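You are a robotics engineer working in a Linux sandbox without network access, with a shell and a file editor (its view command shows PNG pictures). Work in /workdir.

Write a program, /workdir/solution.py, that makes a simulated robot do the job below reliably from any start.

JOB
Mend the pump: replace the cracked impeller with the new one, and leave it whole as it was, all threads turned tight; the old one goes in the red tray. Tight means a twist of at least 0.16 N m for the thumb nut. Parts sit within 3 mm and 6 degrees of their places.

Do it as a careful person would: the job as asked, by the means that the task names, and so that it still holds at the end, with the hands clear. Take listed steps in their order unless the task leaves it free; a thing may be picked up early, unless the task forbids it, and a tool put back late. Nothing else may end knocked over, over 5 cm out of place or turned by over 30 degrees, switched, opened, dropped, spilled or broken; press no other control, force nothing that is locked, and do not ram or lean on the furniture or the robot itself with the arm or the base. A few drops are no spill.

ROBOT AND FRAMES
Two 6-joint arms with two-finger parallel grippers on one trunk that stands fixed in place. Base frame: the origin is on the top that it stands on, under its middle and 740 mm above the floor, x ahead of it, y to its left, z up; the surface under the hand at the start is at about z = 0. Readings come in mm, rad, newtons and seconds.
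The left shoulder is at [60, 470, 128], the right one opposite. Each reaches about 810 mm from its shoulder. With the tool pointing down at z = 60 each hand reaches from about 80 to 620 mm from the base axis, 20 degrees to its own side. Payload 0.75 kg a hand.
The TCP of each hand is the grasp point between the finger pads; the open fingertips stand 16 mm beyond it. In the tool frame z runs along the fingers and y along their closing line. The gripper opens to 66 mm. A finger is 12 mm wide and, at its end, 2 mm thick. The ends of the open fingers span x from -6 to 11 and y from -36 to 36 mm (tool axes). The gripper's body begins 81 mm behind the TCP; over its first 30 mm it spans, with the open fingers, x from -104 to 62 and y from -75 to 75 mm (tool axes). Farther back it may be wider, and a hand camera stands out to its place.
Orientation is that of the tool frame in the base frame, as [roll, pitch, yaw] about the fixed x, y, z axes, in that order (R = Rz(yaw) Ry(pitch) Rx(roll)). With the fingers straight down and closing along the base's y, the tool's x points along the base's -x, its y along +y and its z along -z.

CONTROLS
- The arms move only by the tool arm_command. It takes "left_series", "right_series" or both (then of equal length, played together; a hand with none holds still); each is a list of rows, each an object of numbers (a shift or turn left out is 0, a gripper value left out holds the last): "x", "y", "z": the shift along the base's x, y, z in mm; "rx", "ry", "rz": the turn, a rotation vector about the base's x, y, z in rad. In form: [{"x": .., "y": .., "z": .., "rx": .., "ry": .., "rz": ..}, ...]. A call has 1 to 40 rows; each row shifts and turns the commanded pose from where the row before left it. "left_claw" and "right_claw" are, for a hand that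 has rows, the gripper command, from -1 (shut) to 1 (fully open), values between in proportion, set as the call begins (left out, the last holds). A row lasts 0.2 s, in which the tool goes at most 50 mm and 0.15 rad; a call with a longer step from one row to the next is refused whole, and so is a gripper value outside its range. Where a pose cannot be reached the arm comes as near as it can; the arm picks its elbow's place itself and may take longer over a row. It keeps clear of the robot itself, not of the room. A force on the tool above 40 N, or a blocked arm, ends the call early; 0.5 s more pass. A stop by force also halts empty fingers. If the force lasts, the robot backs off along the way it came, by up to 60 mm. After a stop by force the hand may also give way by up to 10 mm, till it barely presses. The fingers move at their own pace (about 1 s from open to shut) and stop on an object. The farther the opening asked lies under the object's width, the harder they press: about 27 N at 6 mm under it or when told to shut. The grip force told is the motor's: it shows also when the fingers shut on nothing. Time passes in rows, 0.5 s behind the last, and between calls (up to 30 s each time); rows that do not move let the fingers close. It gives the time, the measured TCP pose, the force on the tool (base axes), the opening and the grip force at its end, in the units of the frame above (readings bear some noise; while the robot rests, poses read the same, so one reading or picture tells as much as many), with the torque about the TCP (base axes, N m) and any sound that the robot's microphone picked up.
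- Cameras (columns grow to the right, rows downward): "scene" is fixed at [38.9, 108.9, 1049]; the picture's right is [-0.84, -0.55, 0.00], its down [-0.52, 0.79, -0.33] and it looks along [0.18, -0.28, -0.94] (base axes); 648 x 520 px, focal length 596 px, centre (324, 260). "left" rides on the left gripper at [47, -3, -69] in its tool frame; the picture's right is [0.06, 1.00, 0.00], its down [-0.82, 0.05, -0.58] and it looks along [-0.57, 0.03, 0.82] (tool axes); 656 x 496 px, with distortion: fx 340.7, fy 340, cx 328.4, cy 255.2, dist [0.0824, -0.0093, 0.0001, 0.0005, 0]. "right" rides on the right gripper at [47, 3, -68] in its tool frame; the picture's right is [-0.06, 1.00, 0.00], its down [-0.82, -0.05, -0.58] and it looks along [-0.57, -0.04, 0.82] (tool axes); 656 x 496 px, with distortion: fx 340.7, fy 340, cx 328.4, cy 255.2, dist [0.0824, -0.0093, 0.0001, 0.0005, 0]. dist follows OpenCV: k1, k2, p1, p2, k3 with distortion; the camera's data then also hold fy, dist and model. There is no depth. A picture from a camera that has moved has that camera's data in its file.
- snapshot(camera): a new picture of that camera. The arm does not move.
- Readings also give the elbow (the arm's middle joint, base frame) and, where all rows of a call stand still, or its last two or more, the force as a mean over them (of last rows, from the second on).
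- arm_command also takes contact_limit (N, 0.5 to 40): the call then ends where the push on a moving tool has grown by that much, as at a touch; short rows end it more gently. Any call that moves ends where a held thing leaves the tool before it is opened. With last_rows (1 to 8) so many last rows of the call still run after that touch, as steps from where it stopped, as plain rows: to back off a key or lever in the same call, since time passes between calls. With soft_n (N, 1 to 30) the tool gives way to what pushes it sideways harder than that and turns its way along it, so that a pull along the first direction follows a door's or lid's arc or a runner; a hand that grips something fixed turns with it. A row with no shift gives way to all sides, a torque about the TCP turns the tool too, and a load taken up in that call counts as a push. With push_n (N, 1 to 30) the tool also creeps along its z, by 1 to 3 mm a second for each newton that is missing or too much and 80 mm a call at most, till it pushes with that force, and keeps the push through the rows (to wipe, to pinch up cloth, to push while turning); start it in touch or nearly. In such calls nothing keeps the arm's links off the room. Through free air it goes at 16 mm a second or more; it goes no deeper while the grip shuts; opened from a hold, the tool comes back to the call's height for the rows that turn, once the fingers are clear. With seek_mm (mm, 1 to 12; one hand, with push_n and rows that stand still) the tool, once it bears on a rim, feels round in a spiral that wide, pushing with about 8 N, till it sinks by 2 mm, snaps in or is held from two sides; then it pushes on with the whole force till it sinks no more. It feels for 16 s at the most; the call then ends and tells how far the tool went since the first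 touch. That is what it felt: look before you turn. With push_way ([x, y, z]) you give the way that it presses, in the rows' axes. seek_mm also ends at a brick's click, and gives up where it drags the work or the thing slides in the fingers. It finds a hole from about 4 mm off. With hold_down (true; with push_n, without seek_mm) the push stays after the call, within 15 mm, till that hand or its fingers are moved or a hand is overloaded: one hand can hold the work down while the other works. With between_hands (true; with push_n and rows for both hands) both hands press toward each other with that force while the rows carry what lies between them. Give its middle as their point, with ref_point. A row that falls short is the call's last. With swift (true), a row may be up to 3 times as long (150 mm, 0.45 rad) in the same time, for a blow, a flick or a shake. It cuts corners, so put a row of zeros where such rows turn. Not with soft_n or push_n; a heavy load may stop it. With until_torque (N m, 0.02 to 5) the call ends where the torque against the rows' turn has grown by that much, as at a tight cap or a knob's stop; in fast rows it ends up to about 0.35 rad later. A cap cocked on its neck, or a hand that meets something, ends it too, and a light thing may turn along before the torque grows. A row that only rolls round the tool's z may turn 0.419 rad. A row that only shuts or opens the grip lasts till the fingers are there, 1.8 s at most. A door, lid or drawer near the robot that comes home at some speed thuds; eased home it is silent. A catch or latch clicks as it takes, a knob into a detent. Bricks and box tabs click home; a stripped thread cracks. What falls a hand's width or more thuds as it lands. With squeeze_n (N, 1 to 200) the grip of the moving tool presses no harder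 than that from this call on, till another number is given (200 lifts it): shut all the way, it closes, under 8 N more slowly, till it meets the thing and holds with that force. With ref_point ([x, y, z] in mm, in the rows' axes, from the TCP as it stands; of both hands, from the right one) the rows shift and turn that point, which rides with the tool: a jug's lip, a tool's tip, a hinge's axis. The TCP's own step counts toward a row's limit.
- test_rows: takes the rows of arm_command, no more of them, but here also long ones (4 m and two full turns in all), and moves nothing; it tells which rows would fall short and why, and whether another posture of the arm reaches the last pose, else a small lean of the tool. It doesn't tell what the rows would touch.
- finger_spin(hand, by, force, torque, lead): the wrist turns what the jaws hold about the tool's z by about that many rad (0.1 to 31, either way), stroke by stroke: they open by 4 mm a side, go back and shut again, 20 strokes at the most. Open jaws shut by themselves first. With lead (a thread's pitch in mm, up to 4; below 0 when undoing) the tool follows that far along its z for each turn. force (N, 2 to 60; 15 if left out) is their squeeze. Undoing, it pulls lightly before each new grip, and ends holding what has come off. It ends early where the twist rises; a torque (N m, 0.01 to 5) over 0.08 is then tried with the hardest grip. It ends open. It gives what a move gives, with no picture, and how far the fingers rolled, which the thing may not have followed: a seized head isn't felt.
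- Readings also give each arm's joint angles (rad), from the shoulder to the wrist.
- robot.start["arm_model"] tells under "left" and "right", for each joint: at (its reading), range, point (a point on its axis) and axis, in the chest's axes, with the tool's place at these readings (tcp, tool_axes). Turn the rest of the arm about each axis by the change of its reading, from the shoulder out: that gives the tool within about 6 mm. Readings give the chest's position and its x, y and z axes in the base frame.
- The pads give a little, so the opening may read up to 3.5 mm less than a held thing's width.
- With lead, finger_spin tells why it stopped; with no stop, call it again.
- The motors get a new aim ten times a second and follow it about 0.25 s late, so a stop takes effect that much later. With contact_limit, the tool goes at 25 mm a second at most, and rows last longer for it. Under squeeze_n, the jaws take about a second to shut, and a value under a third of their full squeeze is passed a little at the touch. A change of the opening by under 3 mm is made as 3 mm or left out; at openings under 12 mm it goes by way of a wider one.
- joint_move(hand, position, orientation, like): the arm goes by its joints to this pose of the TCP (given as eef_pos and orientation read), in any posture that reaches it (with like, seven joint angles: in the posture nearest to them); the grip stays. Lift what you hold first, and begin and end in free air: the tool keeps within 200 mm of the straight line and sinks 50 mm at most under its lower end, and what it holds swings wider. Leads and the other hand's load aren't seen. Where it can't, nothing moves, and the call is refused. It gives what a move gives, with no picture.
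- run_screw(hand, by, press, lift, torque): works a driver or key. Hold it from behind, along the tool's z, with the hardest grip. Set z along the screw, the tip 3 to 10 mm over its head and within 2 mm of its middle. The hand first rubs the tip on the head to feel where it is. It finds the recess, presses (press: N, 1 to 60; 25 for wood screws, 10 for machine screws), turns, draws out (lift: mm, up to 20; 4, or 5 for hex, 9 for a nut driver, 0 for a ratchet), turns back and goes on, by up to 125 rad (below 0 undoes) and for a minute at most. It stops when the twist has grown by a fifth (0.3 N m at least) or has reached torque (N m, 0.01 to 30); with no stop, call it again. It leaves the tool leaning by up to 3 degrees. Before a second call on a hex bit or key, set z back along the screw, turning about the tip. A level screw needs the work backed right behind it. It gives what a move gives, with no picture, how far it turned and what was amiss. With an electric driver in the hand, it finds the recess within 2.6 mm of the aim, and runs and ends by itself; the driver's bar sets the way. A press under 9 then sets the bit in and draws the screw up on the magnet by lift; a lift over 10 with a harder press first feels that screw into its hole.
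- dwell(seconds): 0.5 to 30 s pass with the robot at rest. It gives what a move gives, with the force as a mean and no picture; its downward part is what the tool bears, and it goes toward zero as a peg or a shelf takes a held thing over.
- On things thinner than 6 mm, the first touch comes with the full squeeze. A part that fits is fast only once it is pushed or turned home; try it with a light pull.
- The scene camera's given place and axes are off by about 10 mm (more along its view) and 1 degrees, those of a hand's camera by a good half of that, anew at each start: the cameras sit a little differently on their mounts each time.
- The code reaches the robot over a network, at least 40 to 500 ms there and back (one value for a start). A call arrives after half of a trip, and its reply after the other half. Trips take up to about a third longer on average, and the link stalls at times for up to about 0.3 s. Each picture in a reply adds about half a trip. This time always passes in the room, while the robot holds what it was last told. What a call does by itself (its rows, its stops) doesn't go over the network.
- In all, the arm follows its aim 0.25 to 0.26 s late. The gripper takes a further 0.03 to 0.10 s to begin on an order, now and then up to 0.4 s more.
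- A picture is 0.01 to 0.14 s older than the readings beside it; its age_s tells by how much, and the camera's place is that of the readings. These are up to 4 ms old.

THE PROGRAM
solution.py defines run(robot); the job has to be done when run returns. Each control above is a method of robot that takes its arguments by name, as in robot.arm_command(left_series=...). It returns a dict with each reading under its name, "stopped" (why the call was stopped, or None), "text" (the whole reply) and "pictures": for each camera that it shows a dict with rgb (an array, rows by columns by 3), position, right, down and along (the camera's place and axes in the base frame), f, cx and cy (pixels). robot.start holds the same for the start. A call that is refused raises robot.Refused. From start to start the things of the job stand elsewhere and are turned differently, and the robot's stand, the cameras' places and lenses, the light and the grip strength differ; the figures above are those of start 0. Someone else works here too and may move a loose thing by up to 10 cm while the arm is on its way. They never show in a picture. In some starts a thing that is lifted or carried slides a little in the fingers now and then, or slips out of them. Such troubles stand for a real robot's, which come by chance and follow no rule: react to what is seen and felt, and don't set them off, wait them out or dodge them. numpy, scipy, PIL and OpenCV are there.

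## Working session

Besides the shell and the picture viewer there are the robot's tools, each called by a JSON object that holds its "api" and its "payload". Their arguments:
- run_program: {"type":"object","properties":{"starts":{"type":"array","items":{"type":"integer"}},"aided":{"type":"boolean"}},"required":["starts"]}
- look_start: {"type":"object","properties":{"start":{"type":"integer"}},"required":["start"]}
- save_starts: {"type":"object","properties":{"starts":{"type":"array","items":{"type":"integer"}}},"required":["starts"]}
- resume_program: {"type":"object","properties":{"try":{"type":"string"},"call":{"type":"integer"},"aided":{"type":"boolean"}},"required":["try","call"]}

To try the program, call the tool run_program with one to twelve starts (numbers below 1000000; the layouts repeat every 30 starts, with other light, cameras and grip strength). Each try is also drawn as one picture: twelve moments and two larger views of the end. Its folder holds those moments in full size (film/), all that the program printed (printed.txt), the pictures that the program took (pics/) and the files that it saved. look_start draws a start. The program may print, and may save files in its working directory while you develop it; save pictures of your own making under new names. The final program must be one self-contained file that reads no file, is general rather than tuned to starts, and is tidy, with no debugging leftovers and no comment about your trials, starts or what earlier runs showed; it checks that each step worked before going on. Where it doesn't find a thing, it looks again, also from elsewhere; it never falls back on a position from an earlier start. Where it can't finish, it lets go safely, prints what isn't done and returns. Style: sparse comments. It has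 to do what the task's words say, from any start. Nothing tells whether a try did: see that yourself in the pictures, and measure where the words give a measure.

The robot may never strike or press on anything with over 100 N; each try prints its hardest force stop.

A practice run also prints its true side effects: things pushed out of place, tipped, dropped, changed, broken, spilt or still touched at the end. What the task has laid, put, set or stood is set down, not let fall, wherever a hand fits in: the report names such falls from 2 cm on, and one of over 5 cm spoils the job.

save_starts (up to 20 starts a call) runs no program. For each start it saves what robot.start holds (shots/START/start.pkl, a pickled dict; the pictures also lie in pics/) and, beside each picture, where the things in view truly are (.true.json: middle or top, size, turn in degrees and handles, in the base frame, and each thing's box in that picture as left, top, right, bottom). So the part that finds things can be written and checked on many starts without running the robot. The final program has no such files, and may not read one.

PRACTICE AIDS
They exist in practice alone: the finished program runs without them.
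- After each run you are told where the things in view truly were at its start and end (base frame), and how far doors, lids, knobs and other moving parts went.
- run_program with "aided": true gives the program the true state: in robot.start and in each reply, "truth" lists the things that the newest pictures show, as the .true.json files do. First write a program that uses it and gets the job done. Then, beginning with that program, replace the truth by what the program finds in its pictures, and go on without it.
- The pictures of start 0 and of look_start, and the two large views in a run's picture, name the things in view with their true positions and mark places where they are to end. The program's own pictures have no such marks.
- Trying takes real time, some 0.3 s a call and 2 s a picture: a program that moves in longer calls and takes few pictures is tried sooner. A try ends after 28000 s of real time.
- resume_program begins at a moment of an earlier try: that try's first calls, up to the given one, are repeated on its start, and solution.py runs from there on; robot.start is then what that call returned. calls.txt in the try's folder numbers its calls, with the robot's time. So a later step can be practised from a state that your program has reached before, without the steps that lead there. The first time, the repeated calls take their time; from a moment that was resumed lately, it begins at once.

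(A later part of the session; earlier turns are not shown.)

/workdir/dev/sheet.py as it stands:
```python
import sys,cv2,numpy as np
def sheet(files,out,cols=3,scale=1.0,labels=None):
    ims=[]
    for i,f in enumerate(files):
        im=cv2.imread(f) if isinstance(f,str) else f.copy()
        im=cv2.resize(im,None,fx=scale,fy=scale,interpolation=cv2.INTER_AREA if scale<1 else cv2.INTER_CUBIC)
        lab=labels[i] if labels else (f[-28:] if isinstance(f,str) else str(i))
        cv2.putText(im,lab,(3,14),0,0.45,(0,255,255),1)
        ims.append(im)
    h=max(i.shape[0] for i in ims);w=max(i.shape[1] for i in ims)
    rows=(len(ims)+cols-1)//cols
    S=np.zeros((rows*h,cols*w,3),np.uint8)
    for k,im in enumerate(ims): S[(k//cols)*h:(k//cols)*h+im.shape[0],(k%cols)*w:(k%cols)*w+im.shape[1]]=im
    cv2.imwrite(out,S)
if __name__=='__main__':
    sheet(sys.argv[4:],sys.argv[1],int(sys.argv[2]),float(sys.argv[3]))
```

```bash
cd /workdir; cat > dev/kin.py <<'E'
import numpy as np
from scipy.spatial.transform import Rotation as Rot
def Rm(o): return Rot.from_euler('xyz', o).as_matrix()
def rv(w): return Rot.from_rotvec(w).as_matrix()
def lg(R): return Rot.from_matrix(R).as_rotvec()
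IDX=[0,1,3,4,5,6]
class Kin:
    def __init__(s,start,h):
        m=start['arm_model'][h]
        C=np.array(start['chest axes']).T; c=np.array(start['chest position'])
        C=np.eye(3); c=np.array([0,0,128.])
        s.q0=np.array(m['at'])[IDX]; s.pt=np.array(m['point'])[IDX]@C.T+c
        s.ax=np.array(m['axis'])[IDX]@C.T; s.ax/=np.linalg.norm(s.ax,axis=1)[:,None]
        s.p=C@m['tcp']+c; s.R=Rot.from_matrix(C@np.array(m['tool_axes']).T).as_matrix()
        s.rng=np.array(m['range'])[IDX]
    def fk(s,q):
        R=np.eye(3);t=np.zeros(3);A=[];P=[]
        for i in range(6):
            A.append(R@s.ax[i]);P.append(R@s.pt[i]+t)
            Ri=rv(s.ax[i]*(q[i]-s.q0[i]))
            t=t+R@(s.pt[i]-Ri@s.pt[i]);R=R@Ri
        p=R@s.p+t;A=np.array(A);P=np.array(P)
        return p,R@s.R,np.vstack([np.cross(A,p-P).T,A.T])
    def ik(s,p,R,q):
        q=np.array(q,float)
        for k in range(60):
            p1,R1,J=s.fk(q)
            e=np.r_[p-p1,200*lg(R@R1.T)];J=J*np.r_[1,1,1,200,200,200][:,None]
            d=np.linalg.solve(J.T@J+4*np.eye(6),J.T@e)
            q+=d*min(1,0.3/max(abs(d).max(),1e-9))
            if abs(d).max()<1e-6:break
        return q,np.linalg.norm(e)
E
cat > dev/an1.py <<'E'
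import sys;sys.path.insert(0,'dev')
from kin import *
import pickle
np.set_printoptions(precision=2,suppress=True,linewidth=170)
S=pickle.load(open('shots/21/start.pkl','rb'));L=pickle.load(open('runs/005_start21/log.pkl','rb'))
K=Kin(S,'right')
print(K.fk(np.zeros(6)), K.pt)
for e in [e for e in L if e[0]=='go' and e[1]=='right'][:57]:
    r=e[3];q=np.array(r['right_joint angles'])[IDX]
    p,R,J=K.fk(q)
    qc,res=K.ik(e[2][0]+[16,-36,0],e[2][1],q)
    print(e[2][0],p-r['right_eef_pos'],np.degrees(q),np.degrees(q-qc),round(res,2))
E
python3 dev/an1.py
```

```text
(array([ 119.48, -469.98,  927.82]), array([[ 1., -0., -0.],
       [ 0.,  1., -0.],
       [ 0.,  0.,  1.]]), array([[ -0.02, 799.82, 499.77,  -0.04, 199.72,   0.01],
       [ 59.48,   0.05,   0.03,  -0.08,   0.  ,  -0.13],
       [  0.  , -59.48,   0.04,   0.  ,   0.07,  -0.  ],
       [  0.  ,  -0.  ,  -0.  ,   0.  ,  -0.  ,   0.  ],
       [  0.  ,   1.  ,   1.  ,  -0.  ,   1.  ,  -0.  ],
       [  1.  ,   0.  ,  -0.  ,   1.  ,  -0.  ,   1.  ]])) [[  60.  -470.    80. ]
 [  60.  -470.   128. ]
 [ 147.5 -359.3  399.4]
 [ 270.7 -203.4  422.2]
 [ 332.3 -125.4  433.6]
 [ 331.  -126.4  328.8]]
[248.  43. 240.] [-0.03 -0.01 -0.11] [ 66.69  45.21  15.81  -0.17 118.6   66.58] [-0.14  0.04 -0.69 -0.23  0.26 -0.24] 0.0
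[248.  43. 170.] [ 0.23  0.16 -0.2 ] [ 66.58  37.47  48.19   0.92  96.77 -23.2 ] [-0.26  2.63 -1.33  0.93  1.1  -0.  ] 0.0
[248.  43. 170.] [ 0.08  0.01 -0.26] [ 66.58  37.41  48.3    0.92  96.77 -23.32] [-0.26  2.57 -1.22  0.93  1.1  -0.12] 0.0
[248.  43. 170.] [-0.18  0.1  -0.01] [ 66.58  37.3   48.41   0.97  96.72 -23.32] [-0.26  2.46 -1.11  0.98  1.04 -0.12] 0.0
[248.  43. 170.] [-0.48  0.1  -0.21] [ 66.58  37.3   48.41   0.97  96.72 -23.38] [-0.26  2.46 -1.11  0.98  1.04 -0.17] 0.0
[250.  43. 170.] [0.06 0.08 0.24] [ 66.41  37.18  48.47   0.97  96.72 -23.49] [-0.23  2.11 -0.63  0.98  0.86 -0.09] 0.0
[252.  43. 170.] [ 0.38 -0.19 -0.18] [ 66.18  37.18  48.19   0.97  96.89 -23.72] [-0.26  1.86 -0.5   0.98  0.85 -0.11] 0.0
[254.  43. 170.] [0.14 0.21 0.29] [ 66.    37.13  47.78   0.97  97.   -23.89] [-0.23  1.56 -0.47  0.99  0.78 -0.08] 0.0
[256.  43. 170.] [-0.47 -0.07 -0.09] [ 65.89  37.13  47.78   0.97  97.12 -24.12] [-0.14  1.31 -0.03  0.99  0.71 -0.11] 0.0
[258.  43. 170.] [-0.02 -0.12 -0.52] [ 65.6   37.13  47.5    0.97  97.17 -24.41] [-0.23  1.05  0.13  0.99  0.58 -0.2 ] 0.0
[256.  43. 170.] [-0.27  0.36 -0.06] [ 65.6   37.13  47.21   0.97  97.17 -24.41] [-0.43  1.31 -0.6   0.99  0.77 -0.4 ] 0.0
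[254.  43. 170.] [-0.57  0.14 -0.03] [ 65.72  37.13  47.61   0.97  97.   -24.29] [-0.51  1.56 -0.64  0.99  0.78 -0.49] 0.0
[252.  43. 170.] [-0.24 -0.05 -0.01] [ 65.89  37.13  47.73   0.97  97.   -24.12] [-0.54  1.81 -0.96  0.98  0.97 -0.51] 0.0
[250.  43. 170.] [-0.1   0.21 -0.29] [ 66.18  37.13  48.13   0.97  96.77 -23.78] [-0.46  2.05 -0.98  0.98  0.92 -0.37] 0.0
[248.  43. 170.] [ 0.08  0.07 -0.18] [ 66.29  37.13  48.19   0.97  96.77 -23.61] [-0.55  2.29 -1.33  0.98  1.1  -0.4 ] 0.0
[246.  43. 170.] [-0.54  0.23 -0.05] [ 66.52  37.13  48.41   0.97  96.72 -23.38] [-0.52  2.52 -1.51  0.98  1.21 -0.38] 0.0
[244.  43. 170.] [-0.48 -0.   -0.19] [ 66.69  37.13  48.87   0.97  96.6  -23.32] [-0.55  2.75 -1.45  0.98  1.26 -0.53] 0.0
[242.  43. 170.] [-0.88  0.12 -0.39] [ 66.92  36.73  49.62   0.97  96.31 -23.09] [-0.53  2.58 -1.1   0.98  1.14 -0.5 ] 0.0
[240.  43. 170.] [ 0.19 -0.11  0.39] [ 67.09  36.5   49.79   0.97  96.2  -22.8 ] [-0.56  2.57 -1.31  0.98  1.19 -0.42] 0.0
[238.  43. 170.] [-0.2   0.32  0.02] [ 67.32  36.21  50.42   0.97  95.8  -22.69] [-0.54  2.51 -1.06  0.98  0.95 -0.51] 0.0
[243.  43. 170.] [ 0.26 -0.35  0.57] [ 67.09  36.1   50.48   0.97  95.91 -22.92] [-0.26  1.84 -0.05  0.98  0.66 -0.23] 0.0
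[248.  43. 170.] [-0.35 -0.06 -0.09] [ 66.69  36.1   49.9    0.97  96.03 -23.32] [-0.15  1.26  0.38  0.98  0.35 -0.12] 0.0
[248.  45. 170.] [-0.41  0.12  0.86] [ 66.69  35.98  48.7    0.97  96.6  -23.32] [-0.23  0.58  0.15  0.98  0.51 -0.2 ] 0.0
[248.  47. 170.] [ 0.44 -0.12 -0.1 ] [ 66.58  35.98  47.73   0.97  97.   -23.32] [-0.43  0.01  0.18  0.98  0.48 -0.29] 0.0
[248.  49. 170.] [-0.27  0.21  0.15] [ 66.69  36.5   46.58   0.97  97.52 -23.32] [-0.4  -0.06  0.06  0.98  0.55 -0.38] 0.0
[248.  51. 170.] [-0.24 -0.17 -0.2 ] [ 66.69  37.01  45.89   0.97  97.8  -23.2 ] [-0.49 -0.14  0.44  0.98  0.38 -0.35] 0.0
[248.  53. 170.] [-0.2   0.13  0.31] [ 66.81  37.7   44.4    0.97  98.49 -23.09] [-0.46 -0.07  0.04  0.98  0.59 -0.31] 0.0
[248.  51. 170.] [-0.15  0.1  -0.26] [ 66.81  37.82  44.29   0.97  98.49 -23.09] [-0.38  0.66 -1.17  0.98  1.07 -0.23] 0.0
[248.  49. 170.] [-0.28  0.22  0.3 ] [ 66.81  37.82  45.09   0.97  98.09 -23.09] [-0.29  1.26 -1.43  0.98  1.13 -0.15] 0.0
[248.  47. 170.] [-0.44  0.27  0.15] [ 66.81  37.87  46.12   0.97  97.57 -23.2 ] [-0.2   1.9  -1.42  0.98  1.05 -0.18] 0.0
[248.  45. 170.] [-0.46  0.27  0.33] [ 66.81  37.87  47.1    0.97  97.12 -23.2 ] [-0.12  2.47 -1.45  0.98  1.02 -0.09] 0.0
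[248.  43. 170.] [ 0.66 -0.01 -0.49] [ 66.58  37.7   48.13   0.97  96.77 -23.32] [-0.26  2.86 -1.39  0.98  1.1  -0.12] 0.0
[248.  41. 170.] [-0.09  0.07 -0.28] [ 66.58  36.9   49.5    0.97  96.2  -23.38] [-0.17  2.61 -0.97  0.98  0.92 -0.09] 0.0
[248.  39. 170.] [-0.69  0.16 -0.05] [ 66.52  36.38  50.08   0.97  96.03 -23.49] [-0.14  2.63 -1.32  0.98  1.14 -0.11] 0.0
[248.  37. 170.] [-0.06 -0.18  0.05] [ 66.41  35.7   51.22   0.97  95.63 -23.61] [-0.17  2.47 -1.08  0.98  1.12 -0.14] 0.0
[248.  35. 170.] [ 0.22 -0.04 -0.09] [ 66.29  35.29  52.08   0.97  95.11 -23.72] [-0.2   2.58 -1.1   0.98  0.97 -0.17] 0.0
[248.  33. 170.] [ 0.07  0.05 -0.37] [ 66.18  34.72  53.23   0.97  94.6  -23.78] [-0.22  2.52 -0.82  0.98  0.82 -0.13] 0.0
[248.  38. 170.] [ 0.14 -0.29 -0.51] [ 66.18  34.61  52.43   0.97  95.   -23.78] [-0.44  1.12  0.57  0.98  0.3  -0.36] 0.0
[248.  43. 170.] [ 0.16  0.07 -0.05] [ 66.29  34.61  50.08   0.97  95.91 -23.61] [-0.55 -0.23  0.56  0.98  0.24 -0.4 ] 0.0
[248.  43. 172.] [ 0.16 -0.18 -0.3 ] [ 66.29  34.72  49.39   0.97  96.6  -23.61] [-0.55 -0.18  0.36  0.98  0.49 -0.4 ] 0.0
[248.  43. 174.] [ 0.13 -0.12 -0.02] [ 66.29  34.72  48.99   0.97  96.89 -23.61] [-0.55 -0.25  0.46  0.98  0.35 -0.4 ] 0.0
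[248.  43. 176.] [ 0.33 -0.24 -0.38] [ 66.29  35.12  48.01   0.97  97.57 -23.61] [-0.55  0.08 -0.    0.98  0.6  -0.4 ] 0.0
[248.  43. 178.] [-0.1   0.22 -0.02] [ 66.41  35.41  47.1    0.97  98.09 -23.49] [-0.43  0.29 -0.4   0.98  0.67 -0.29] 0.0
[248.  43. 180.] [ 0.   -0.   -0.21] [ 66.41  35.58  46.29   0.97  98.78 -23.49] [-0.43  0.38 -0.67  0.98  0.91 -0.29] 0.0
[248.  43. 178.] [-0.14 -0.16  0.67] [ 66.41  35.58  46.18   0.97  98.61 -23.49] [-0.43  0.46 -1.31  0.98  1.18 -0.29] 0.0
[248.  43. 176.] [0.07 0.09 0.08] [ 66.41  35.7   46.98   0.97  97.92 -23.49] [-0.43  0.65 -1.03  0.98  0.94 -0.29] 0.0
[248.  43. 174.] [0.16 0.19 0.21] [ 66.41  35.7   47.61   0.97  97.4  -23.49] [-0.43  0.73 -0.91  0.98  0.86 -0.29] 0.0
[248.  43. 172.] [0.1  0.14 0.42] [ 66.41  35.7   48.01   0.97  97.12 -23.49] [-0.43  0.79 -1.01  0.98  1.01 -0.29] 0.0
[248.  43. 170.] [ 0.29  0.   -0.48] [ 66.41  35.81  48.87   0.97  96.49 -23.49] [-0.43  0.97 -0.65  0.98  0.81 -0.29] 0.0
[248.  43. 168.] [ 0.33  0.05 -0.29] [ 66.41  35.81  48.87   0.97  96.31 -23.49] [-0.43  1.03 -1.13  0.98  1.06 -0.29] 0.0
[248.  43. 166.] [0.29 0.01 0.05] [ 66.41  35.81  49.79   0.97  95.68 -23.49] [-0.43  1.08 -0.69  0.98  0.85 -0.29] 0.0
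[248.  43. 164.] [ 0.34  0.   -0.26] [ 66.41  35.81  49.9    0.97  95.4  -23.49] [-0.43  1.13 -1.04  0.98  0.98 -0.29] 0.0
[248.  43. 162.] [ 0.29 -0.3   0.07] [ 66.41  35.81  50.82   0.97  94.82 -23.49] [-0.43  1.17 -0.58  0.98  0.83 -0.29] 0.0
[248.  43. 160.] [ 0.23 -0.09 -0.22] [ 66.41  35.81  51.22   0.97  94.42 -23.49] [-0.43  1.21 -0.62  0.98  0.84 -0.29] 0.0
[248.  43. 165.] [ 0.5  -0.16 -0.58] [ 66.41  35.81  51.22   0.97  94.88 -23.49] [-0.43  1.1   0.51  0.98  0.26 -0.29] 0.0
[248.  43. 170.] [0.4  0.05 0.44] [ 66.41  35.7   50.19   0.97  95.8  -23.49] [-0.43  0.86  0.67  0.98  0.12 -0.29] 0.0
[248.  43. 200.] [-0.01 -0.06  0.27] [ 66.81  35.92  41.88   0.11 102.22  66.58] [-0.03 -0.51  0.96  0.06 -0.45 -0.23] 0.0
```

```bash
cd /workdir; ls runs/005_start21/pics/*.png | tr '\n' ' '; python3 - <<'E'
import cv2,sys,pickle
sys.path.insert(0,'dev')
from sheet import sheet
L=pickle.load(open('runs/005_start21/log.pkl','rb'))
P=[e[2]['rgb'][:,:,::-1].copy() for e in L if e[0]=='snap']
print(len(P))
sheet([P[i] for i in (0,9,10,11,12,13,15,16,19)],'dev/a.png',3,1.0,[str(i) for i in (0,9,10,11,12,13,15,16,19)])
sheet(P[-4:],'dev/b.png',2,0.8)
E
```

```text
runs/005_start21/pics/000_left.png runs/005_start21/pics/000_right.png runs/005_start21/pics/000_scene.png runs/005_start21/pics/005_right.png runs/005_start21/pics/009_right.png runs/005_start21/pics/014_right.png runs/005_start21/pics/017_right.png runs/005_start21/pics/021_right.png runs/005_start21/pics/025_right.png runs/005_start21/pics/029_right.png runs/005_start21/pics/033_right.png runs/005_start21/pics/036_right.png runs/005_start21/pics/080_right.png runs/005_start21/pics/086_right.png runs/005_start21/pics/092_right.png runs/005_start21/pics/098_right.png runs/005_start21/pics/104_right.png runs/005_start21/pics/110_right.png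 runs/005_start21/pics/116_right.png runs/005_start21/pics/122_right.png runs/005_start21/pics/128_right.png runs/005_start21/pics/133_right.png runs/005_start21/pics/139_right.png runs/005_start21/pics/145_right.png runs/005_start21/pics/149_left.png runs/005_start21/pics/151_left.png runs/005_start21/pics/153_left.png runs/005_start21/pics/156_left.png runs/005_start21/pics/158_left.png 26
```

View /workdir/dev/a.png

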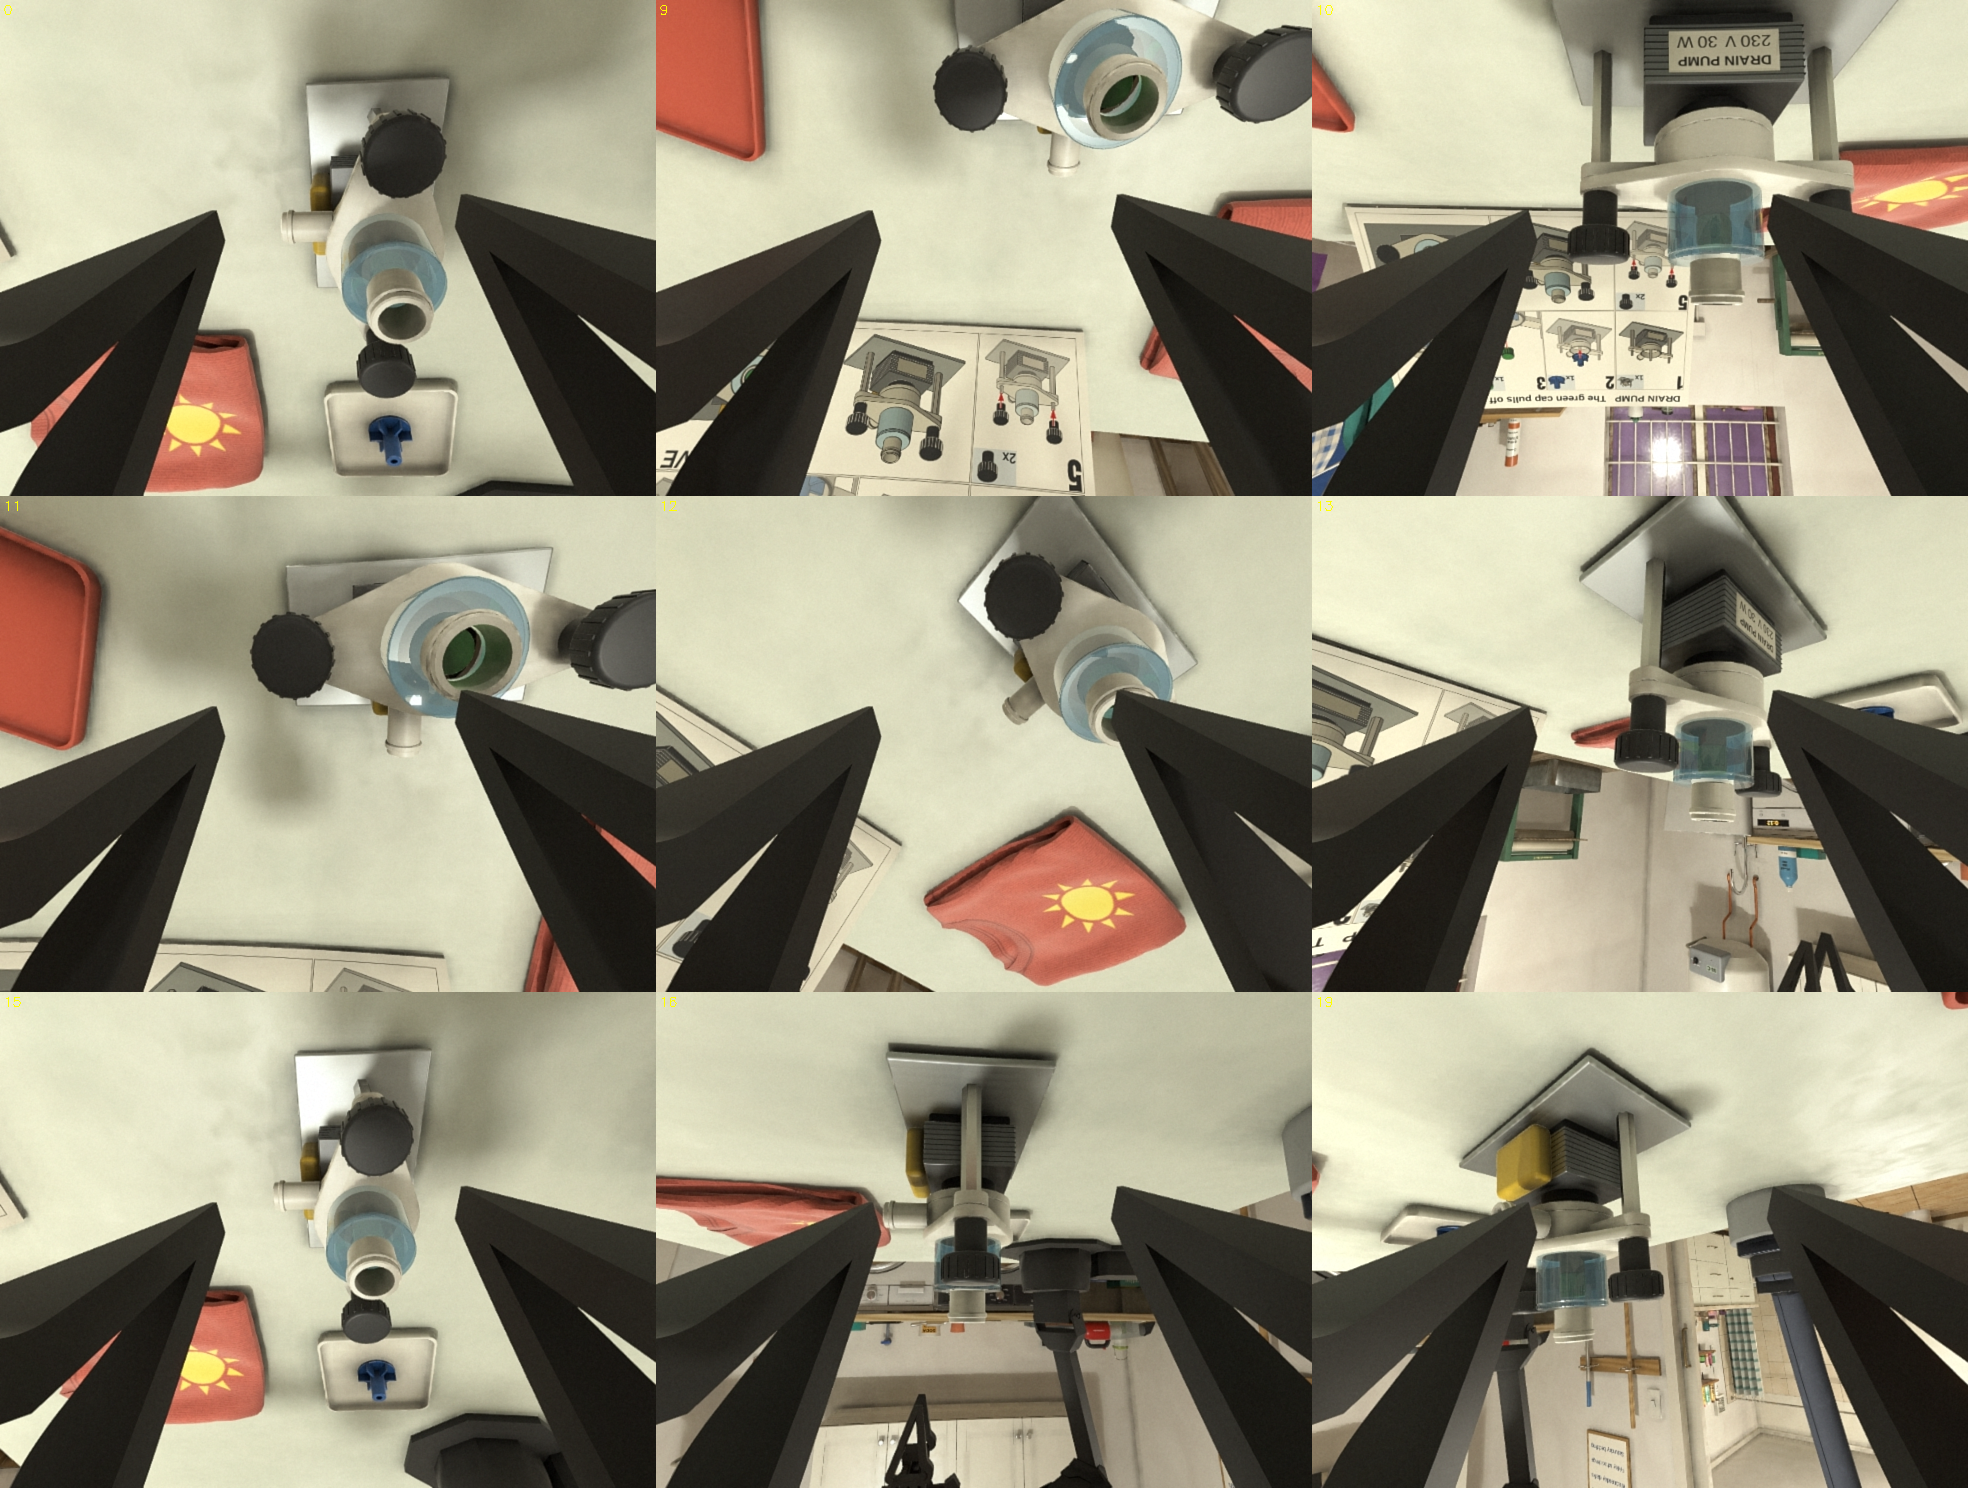

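View /workdir/dev/b.png

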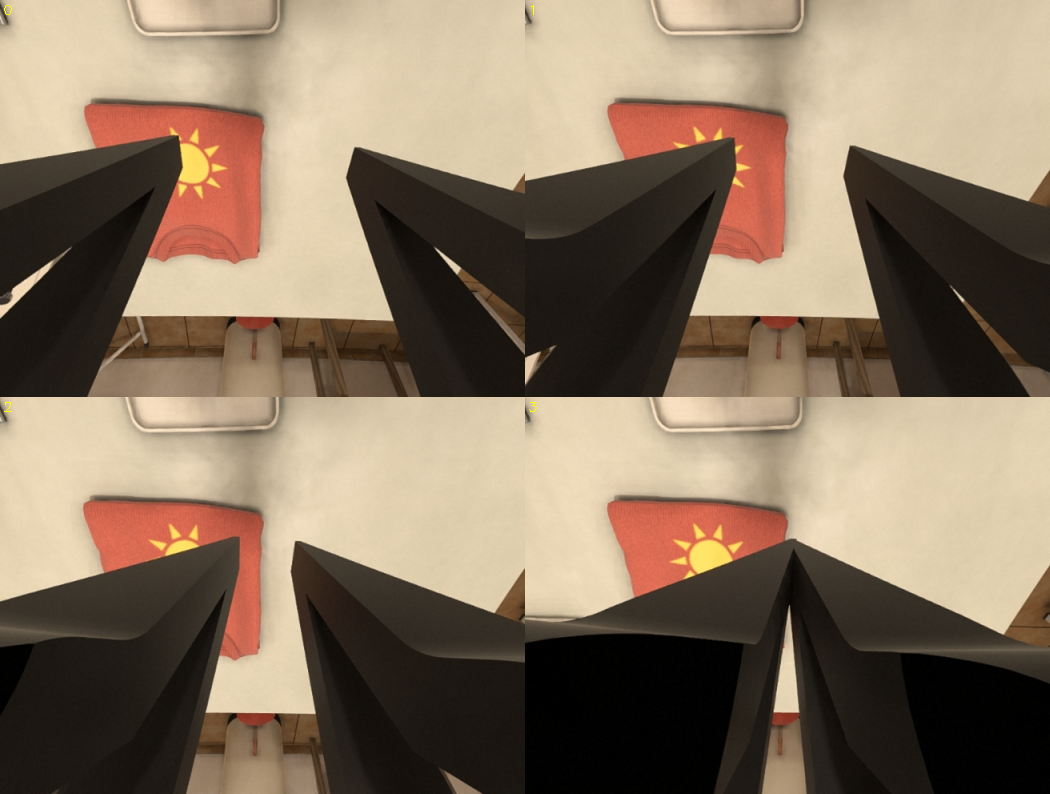

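```bash
cd /workdir; python3 - <<'E'
import cv2,sys,pickle
sys.path.insert(0,'dev')
from sheet import sheet
L=pickle.load(open('runs/005_start21/log.pkl','rb'))
P=[e[2]['rgb'][:,:,::-1].copy() for e in L if e[0]=='snap']
def crop(i,x,y,w=330,h=330): return cv2.convertScaleAbs(P[i][y:y+h,x:x+w],alpha=1.25)
sheet([crop(10,240,0),crop(19,130,30)],'dev/a.png',2,3.0,['10 (240,0)','19 (130,30)'])
E
```

```text
(no output)
```

View /workdir/dev/a.png

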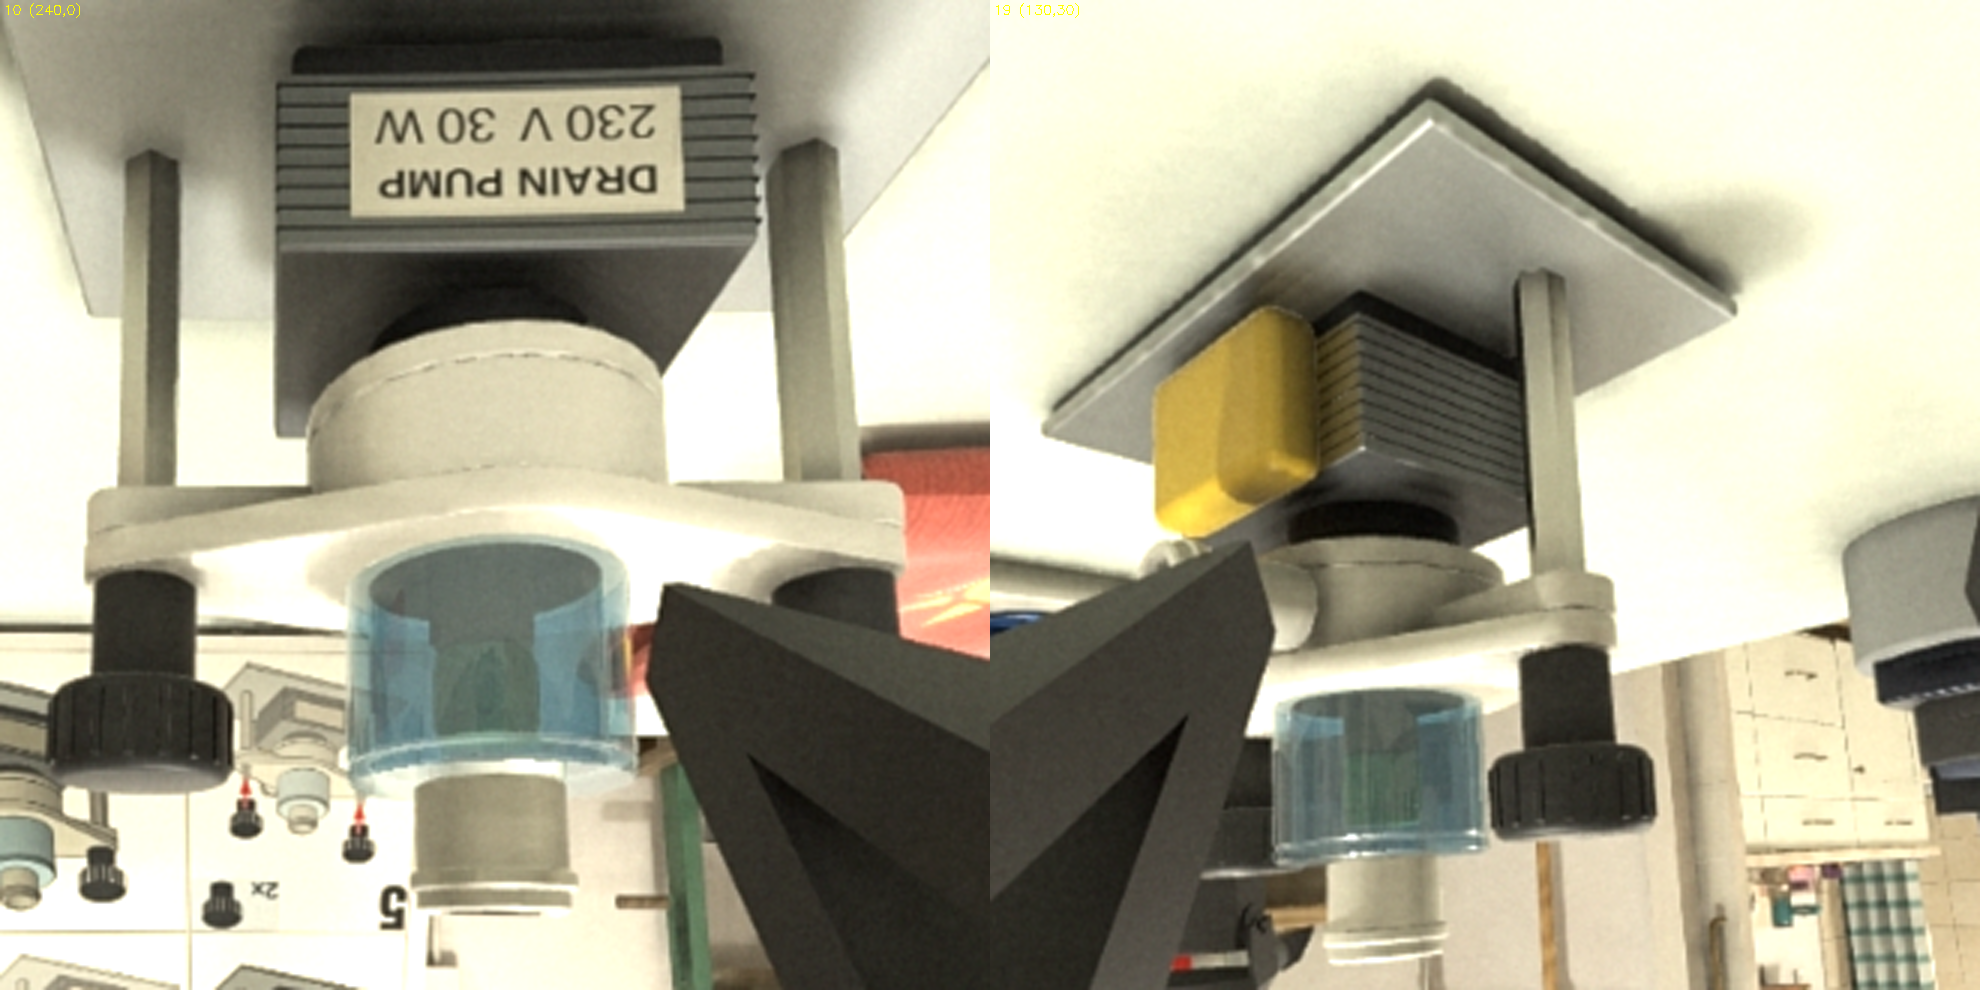

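```bash
cd /workdir; cat > dev/vis.py <<'E'
import numpy as np, cv2
from scipy.spatial.transform import Rotation as Rot

def turn(w): return Rot.from_rotvec(w).as_matrix()
def rotvec(R): return Rot.from_matrix(R).as_rotvec()
def pose(p=(0,0,0), R=None):
    T=np.eye(4); T[:3,3]=p
    if R is not None: T[:3,:3]=R
    return T
def inv(T): return pose(-T[:3,:3].T@T[:3,3], T[:3,:3].T)
def apply(T,P): return np.asarray(P,float)@T[:3,:3].T+T[:3,3]
def step(x): return pose(x[:3], turn(x[3:]))
def rz(a): return turn([0,0,a])

class Picture:
    def __init__(s,d):
        s.rgb=np.ascontiguousarray(d['rgb'][:,:,:3]); s.h,s.w=s.rgb.shape[:2]
        s.f=np.array([d['f'],d.get('fy',d['f'])]); s.c=np.array([d['cx'],d['cy']])-0.5
        s.dist=np.array(d.get('dist',np.zeros(5)),float)
        s.pose=pose(d['position'],Rot.from_matrix(np.column_stack([d['right'],d['down'],d['along']])).as_matrix())
        s.tone=np.log(cv2.GaussianBlur(s.rgb.astype(np.float32),(0,0),0.7)+40)
    def project(s,P):
        z=np.maximum(P[...,2],1.); x=P[...,0]/z; y=P[...,1]/z
        k1,k2,p1,p2,k3=s.dist; r=np.minimum(x*x+y*y,2.5); g=1+r*(k1+r*(k2+r*k3))
        return np.stack([x*g+2*p1*x*y+p2*(r+2*x*x), y*g+p1*(r+2*y*y)+2*p2*x*y],-1)*s.f+s.c
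    def rays(s,uv):
        n=(np.asarray(uv,float).reshape(-1,1,2)-s.c)/s.f
        n=cv2.undistortPoints(n,np.eye(3),s.dist).reshape(-1,2)
        return np.c_[n,np.ones(len(n))]
    def sample(s,img,uv):
        uv=uv.astype(np.float32)
        return cv2.remap(img,uv[...,0],uv[...,1],cv2.INTER_LINEAR,borderMode=cv2.BORDER_REPLICATE)

def ring(r,x=0.,y=0.,n=32,a0=0.):
    a=a0+np.arange(n)*2*np.pi/n
    if n>12: r=r*(1+(np.pi/n)**2/3)
    return np.c_[x+r*np.cos(a),y+r*np.sin(a)]
def rect(x0,x1,y0,y1): return np.array([[x0,y0],[x1,y0],[x1,y1],[x0,y1]],float)
def lozenge(R,r,d):
    a=np.arccos((R-r)/d); e=np.linspace(-a,a,11); m=np.linspace(a,np.pi-a,7)
    half=np.r_[np.c_[d+r*np.cos(e),r*np.sin(e)],np.c_[R*np.cos(m),R*np.sin(m)]]
    return np.r_[half,-half]
def rounded(a,b,r):
    t=np.linspace(0,np.pi/2,6)
    return np.concatenate([np.c_[sx*(a-r)+r*np.cos(t+k*np.pi/2),sy*(b-r)+r*np.sin(t+k*np.pi/2)] for k,(sx,sy) in enumerate([(1,1),(-1,1),(-1,-1),(1,-1)])])

def solid(poly,z0,z1,use='tsb',dark=0,top=None,at=None,hides=True,name=''):
    n=len(poly); top=poly if top is None else top
    V=np.r_[np.c_[poly,np.full(n,z0)],np.c_[top,np.full(n,z1)]]
    if at is not None: V=apply(at,V)
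    i=np.arange(n); j=(i+1)%n
    N=np.cross(V[j]-V[i],V[i+n]-V[i]); up=np.cross(V[n//3]-V[0],V[2*n//3+(n<5)]-V[0])
    N=np.r_[N,[-up,up]]; N/=np.linalg.norm(N,axis=1)[:,None]
    D=(N*V[np.r_[i,0,n]]).sum(1)
    E=[]
    for key,e in (('b',(i,j,i,i*0+n)),('t',(i+n,j+n,i,i*0+n+1)),('s',(i,i+n,i,(i-1)%n))):
        if key in use.lower(): E.append(np.c_[np.array(e).T,np.full(n,key.upper() in use)])
    return dict(V=V,N=N,D=D,E=np.concatenate(E) if E else np.zeros((0,5),int),dark=dark,hides=hides,name=name)

def hidden(solids,eye,P,margin=0.25):
    out=np.zeros(len(P),bool); d=P-eye
    for s in solids:
        if not s['hides']: continue
        a=d@s['N'].T; b=s['D']-margin-s['N']@eye
        t=b/np.where(abs(a)<1e-9,1e-9,a)
        out|=np.where(a<0,t,0).max(1)<np.where(a>=0,t,1).min(1).clip(max=1)
    return out

def moved(solids,T):
    out=[]
    for s in solids:
        N=s['N']@T[:3,:3].T
        out.append(dict(s,V=apply(T,s['V']),N=N,D=s['D']+N@T[:3,3]))
    return out

def outline(pic,solids,T,blockers=(),gap=4.):
    eye=inv(T)[:3,3]; rows=[]
    for k,s in enumerate(solids):
        E=s['E']
        if not len(E): continue
        front=s['N']@eye>s['D']; fa,fb=front[E[:,2]],front[E[:,3]]
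        keep=(fa!=fb)|(fa&fb&(E[:,4]>0)); E=E[keep]; rim=(fa!=fb)[keep]
        if not len(E): continue
        uv=pic.project(apply(T,s['V'])); L=np.minimum(np.linalg.norm(uv[E[:,0]]-uv[E[:,1]],axis=1),800)
        n=np.diff(np.floor(np.r_[0,np.cumsum(L)]/gap+.5)).astype(int)
        e=np.repeat(np.arange(len(E)),n); t=(np.arange(len(e))-np.repeat(np.cumsum(n)-n,n)+.5)/n[e]
        A,B=s['V'][E[e,0]],s['V'][E[e,1]]
        rows.append(np.c_[A+(B-A)*t[:,None],B-A,s['N'][E[e,2]]+s['N'][E[e,3]],rim[e]*s['dark'],e*0+k,E[e,0],E[e,1],t])
    r=np.concatenate(rows)
    C=apply(T,r[:,:3]); uv=pic.project(C)
    ok=(C[:,2]>15)&(uv>3).all(1)&(uv<[pic.w-4,pic.h-4]).all(1)
    r=r[ok]; C=C[ok]; uv=uv[ok]
    ok=~hidden(solids,eye,r[:,:3])&~hidden(blockers,np.zeros(3),C,-0.5)
    r=r[ok]; C=C[ok]; uv=uv[ok]
    unit=lambda v:v/np.maximum(np.linalg.norm(v,axis=1),1e-9)[:,None]
    tan=unit(pic.project(C+0.2*unit(r[:,3:6])@T[:3,:3].T)-uv); nor=np.c_[tan[:,1],-tan[:,0]]
    nor*=np.where(((pic.project(C+0.2*r[:,6:9]@T[:3,:3].T)-uv)*nor).sum(1)<0,-1,1)[:,None]
    return dict(P=r[:,:3],uv=uv,n=nor,dark=r[:,9],part=r[:,10].astype(int),i=r[:,11].astype(int),j=r[:,12].astype(int),t=r[:,13])

def strengths(pic,o,reach):
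    d=np.arange(-reach-1,reach+1.01,0.5); n=o['n']; tan=np.c_[-n[:,1],n[:,0]]
    line=o['uv'][:,None]+d[:,None]*n[:,None]
    prof=sum(pic.sample(pic.tone,line+k*tan[:,None]) for k in (-1.3,0,1.3))/3
    g=(prof[:,2:]-prof[:,:-2]); lum=g.mean(2); col=np.linalg.norm(g-lum[...,None],axis=2)
    s=np.hypot(lum,1.5*col)
    s=np.where(o['dark'][:,None]*lum<0,0,s)
    return d[1:-1],s

def candidates(d,s,keep=4):
    a,b,c=s[:,:-2],s[:,1:-1],s[:,2:]
    peak=np.where((b>a)&(b>=c)&(b>0.012),b,0)
    at=d[1:-1]+0.25*(a-c)/np.minimum(a-2*b+c,-1e-9)
    k=np.argsort(-peak,1)[:,:keep]
    peak=np.take_along_axis(peak,k,1)
    return np.where(peak>0,np.take_along_axis(at,k,1),0),peak**2/(peak**2+0.04**2)*np.sqrt(peak/np.maximum(peak[:,:1],1e-9))

def fit(pic,solids,T,blockers=(),prior=(10,10,10,.1,.1,.1),reach=(10,5,3),pivot=(0,0,0),ret=False):
    T0=T@pose(pivot); x=np.zeros(6); W=1/np.array(prior,float)**2; back=pose(-np.array(pivot,float))
    for rch in reach:
        o=outline(pic,solids,T0@step(x)@back,blockers)
        if len(o['P'])<12: return T,0.,None
        off,wt=candidates(*strengths(pic,o,rch))
        f=lambda x:((pic.project(apply(T0@step(x)@back,o['P']))-o['uv'])*o['n']).sum(1)
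        h=np.r_[.05,.05,.05,1e-3,1e-3,1e-3]; x0=x.copy()
        J=np.column_stack([f(x0+h*e)/(h@e) for e in np.eye(6)])
        for sig in np.geomspace(rch*.45,max(rch*.15,.6),8):
            r=off-(J@(x-x0))[:,None]
            p=wt*np.exp(-.5*(r/sig)**2); tot=p.sum(1)
            w=tot/(tot+.15); r=(p*r).sum(1)/(tot+1e-9)
            k=w/(sig**2*6)
            H=J.T@(J*k[:,None])+np.diag(W)
            x=x+np.linalg.solve(H,J.T@(k*r)-W*x)
    o.update(w=w,r=r,target=o['uv']+o['n']*(J@(x-x0)+r)[:,None],H=H)
    return T0@step(x)@back,float(np.mean(tot>.25)),o

def draw(pic,sets,scale=2,crop=None,gain=1.0):
    im=cv2.resize(cv2.convertScaleAbs(pic.rgb[:,:,::-1],alpha=gain),None,fx=scale,fy=scale,interpolation=cv2.INTER_CUBIC)
    for o in sets:
        if o is None: continue
        w=o.get('w',np.ones(len(o['uv'])))
        for (u,v),k in zip(o['uv'],w):
            cv2.circle(im,(int(((u+.5)*scale-.5)*16),int(((v+.5)*scale-.5)*16)),16 if scale>1.4 else 10,(0,255,0) if k>.6 else (255,0,255),-1,cv2.LINE_AA,4)
    if crop: x,y,w,h=[int(v*scale) for v in crop]; im=im[y:y+h,x:x+w]
    return np.ascontiguousarray(im)
E
cat > dev/model0.py <<'E'
from vis import *
PAR=dict(bx=70,by=40,bz=4,post=4.6,mx=30,my=24,mz0=11,mz1=41,bowl=26,bowlz=50,barw=8.5,barz=65,cR=28.5,cr=9.5,dome=19,domez=108,inr=10,inR=11,inl=8,neck=7.7,knob=13.2,knobz=96,knobt=107.5,outr=7,outx=8,outz=61,lx=20,lz0=16,lz1=37,yx=19,yy=38,yz0=10,yz1=42,outy=50)
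def body(p):
    S=[solid(rect(-p['bx'],p['bx'],-p['by'],p['by']),0,p['bz'],'t',name='base'),
       solid(rect(-p['mx'],p['mx'],-p['my'],p['my']),p['mz0'],p['mz1'],'Ts',name='motor'),
       solid(rect(-p['yx'],p['yx'],p['my'],p['yy']),p['yz0'],p['yz1'],'',name='yellow'),
       solid(rect(-p['lx'],p['lx'],-p['my']-.5,-p['my']),p['lz0'],p['lz1'],'tsb',name='label',hides=False),
       solid(ring(p['bowl']),p['bowlz'],72,'sb',name='bowl'),
       solid(rect(-60,60,-p['barw'],p['barw']),p['barz'],72,'b',name='bar'),
       solid(ring(p['outr'],n=24),20,p['outy'],'s',at=pose([p['outx'],0,p['outz']],turn([-np.pi/2,0,0])),name='outlet')]
    for x in(-52,52): S.append(solid(ring(p['post'],x,0,6,p.get('pa',0)),4,p['barz'],'s',name='post'))
    return S
def cover(p):
    return [solid(lozenge(p['cR'],p['cr'],52),72,78,'tsb',name='plate'),
       solid(ring(p['dome']),78,p['domez'],'Ts',name='dome'),
       solid(ring(p['inr']),p['domez'],124,'s',name='inlet'),
       solid(ring(p['inR']),123.5,126,'ts',name='bead'),
       solid(ring(p['inl']),127.9,128,'T',dark=1,hides=False,name='bore')]
def nut(p,x):
    return [solid(ring(p['neck'],x),78,p['knobz'],'sb',dark=1,name='neck'),
            solid(ring(p['knob'],x),p['knobz'],p['knobt'],'tsb',dark=1,name='knob')]
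def whole(p): return body(p)+cover(p)+nut(p,-52)+nut(p,52)
E
cat > dev/an2.py <<'E'
import sys;sys.path.insert(0,'dev')
from model0 import *
from sheet import sheet
import pickle,time
np.set_printoptions(precision=2,suppress=True,linewidth=170)
L=[e for e in pickle.load(open('runs/005_start21/log.pkl','rb')) if e[0]=='snap']
Tp=pose([248,43,0],rz(np.radians(-89)))
S=whole(PAR)
ims=[]
for i in (0,10,13,15,16,19):
    pic=Picture(L[i][2]); T=inv(pic.pose)@Tp
    o=outline(pic,S,T)
    ims.append(draw(pic,[o],1))
sheet(ims,'dev/a.png',3)
E
python3 dev/an2.py
```

```text
(no output)
```

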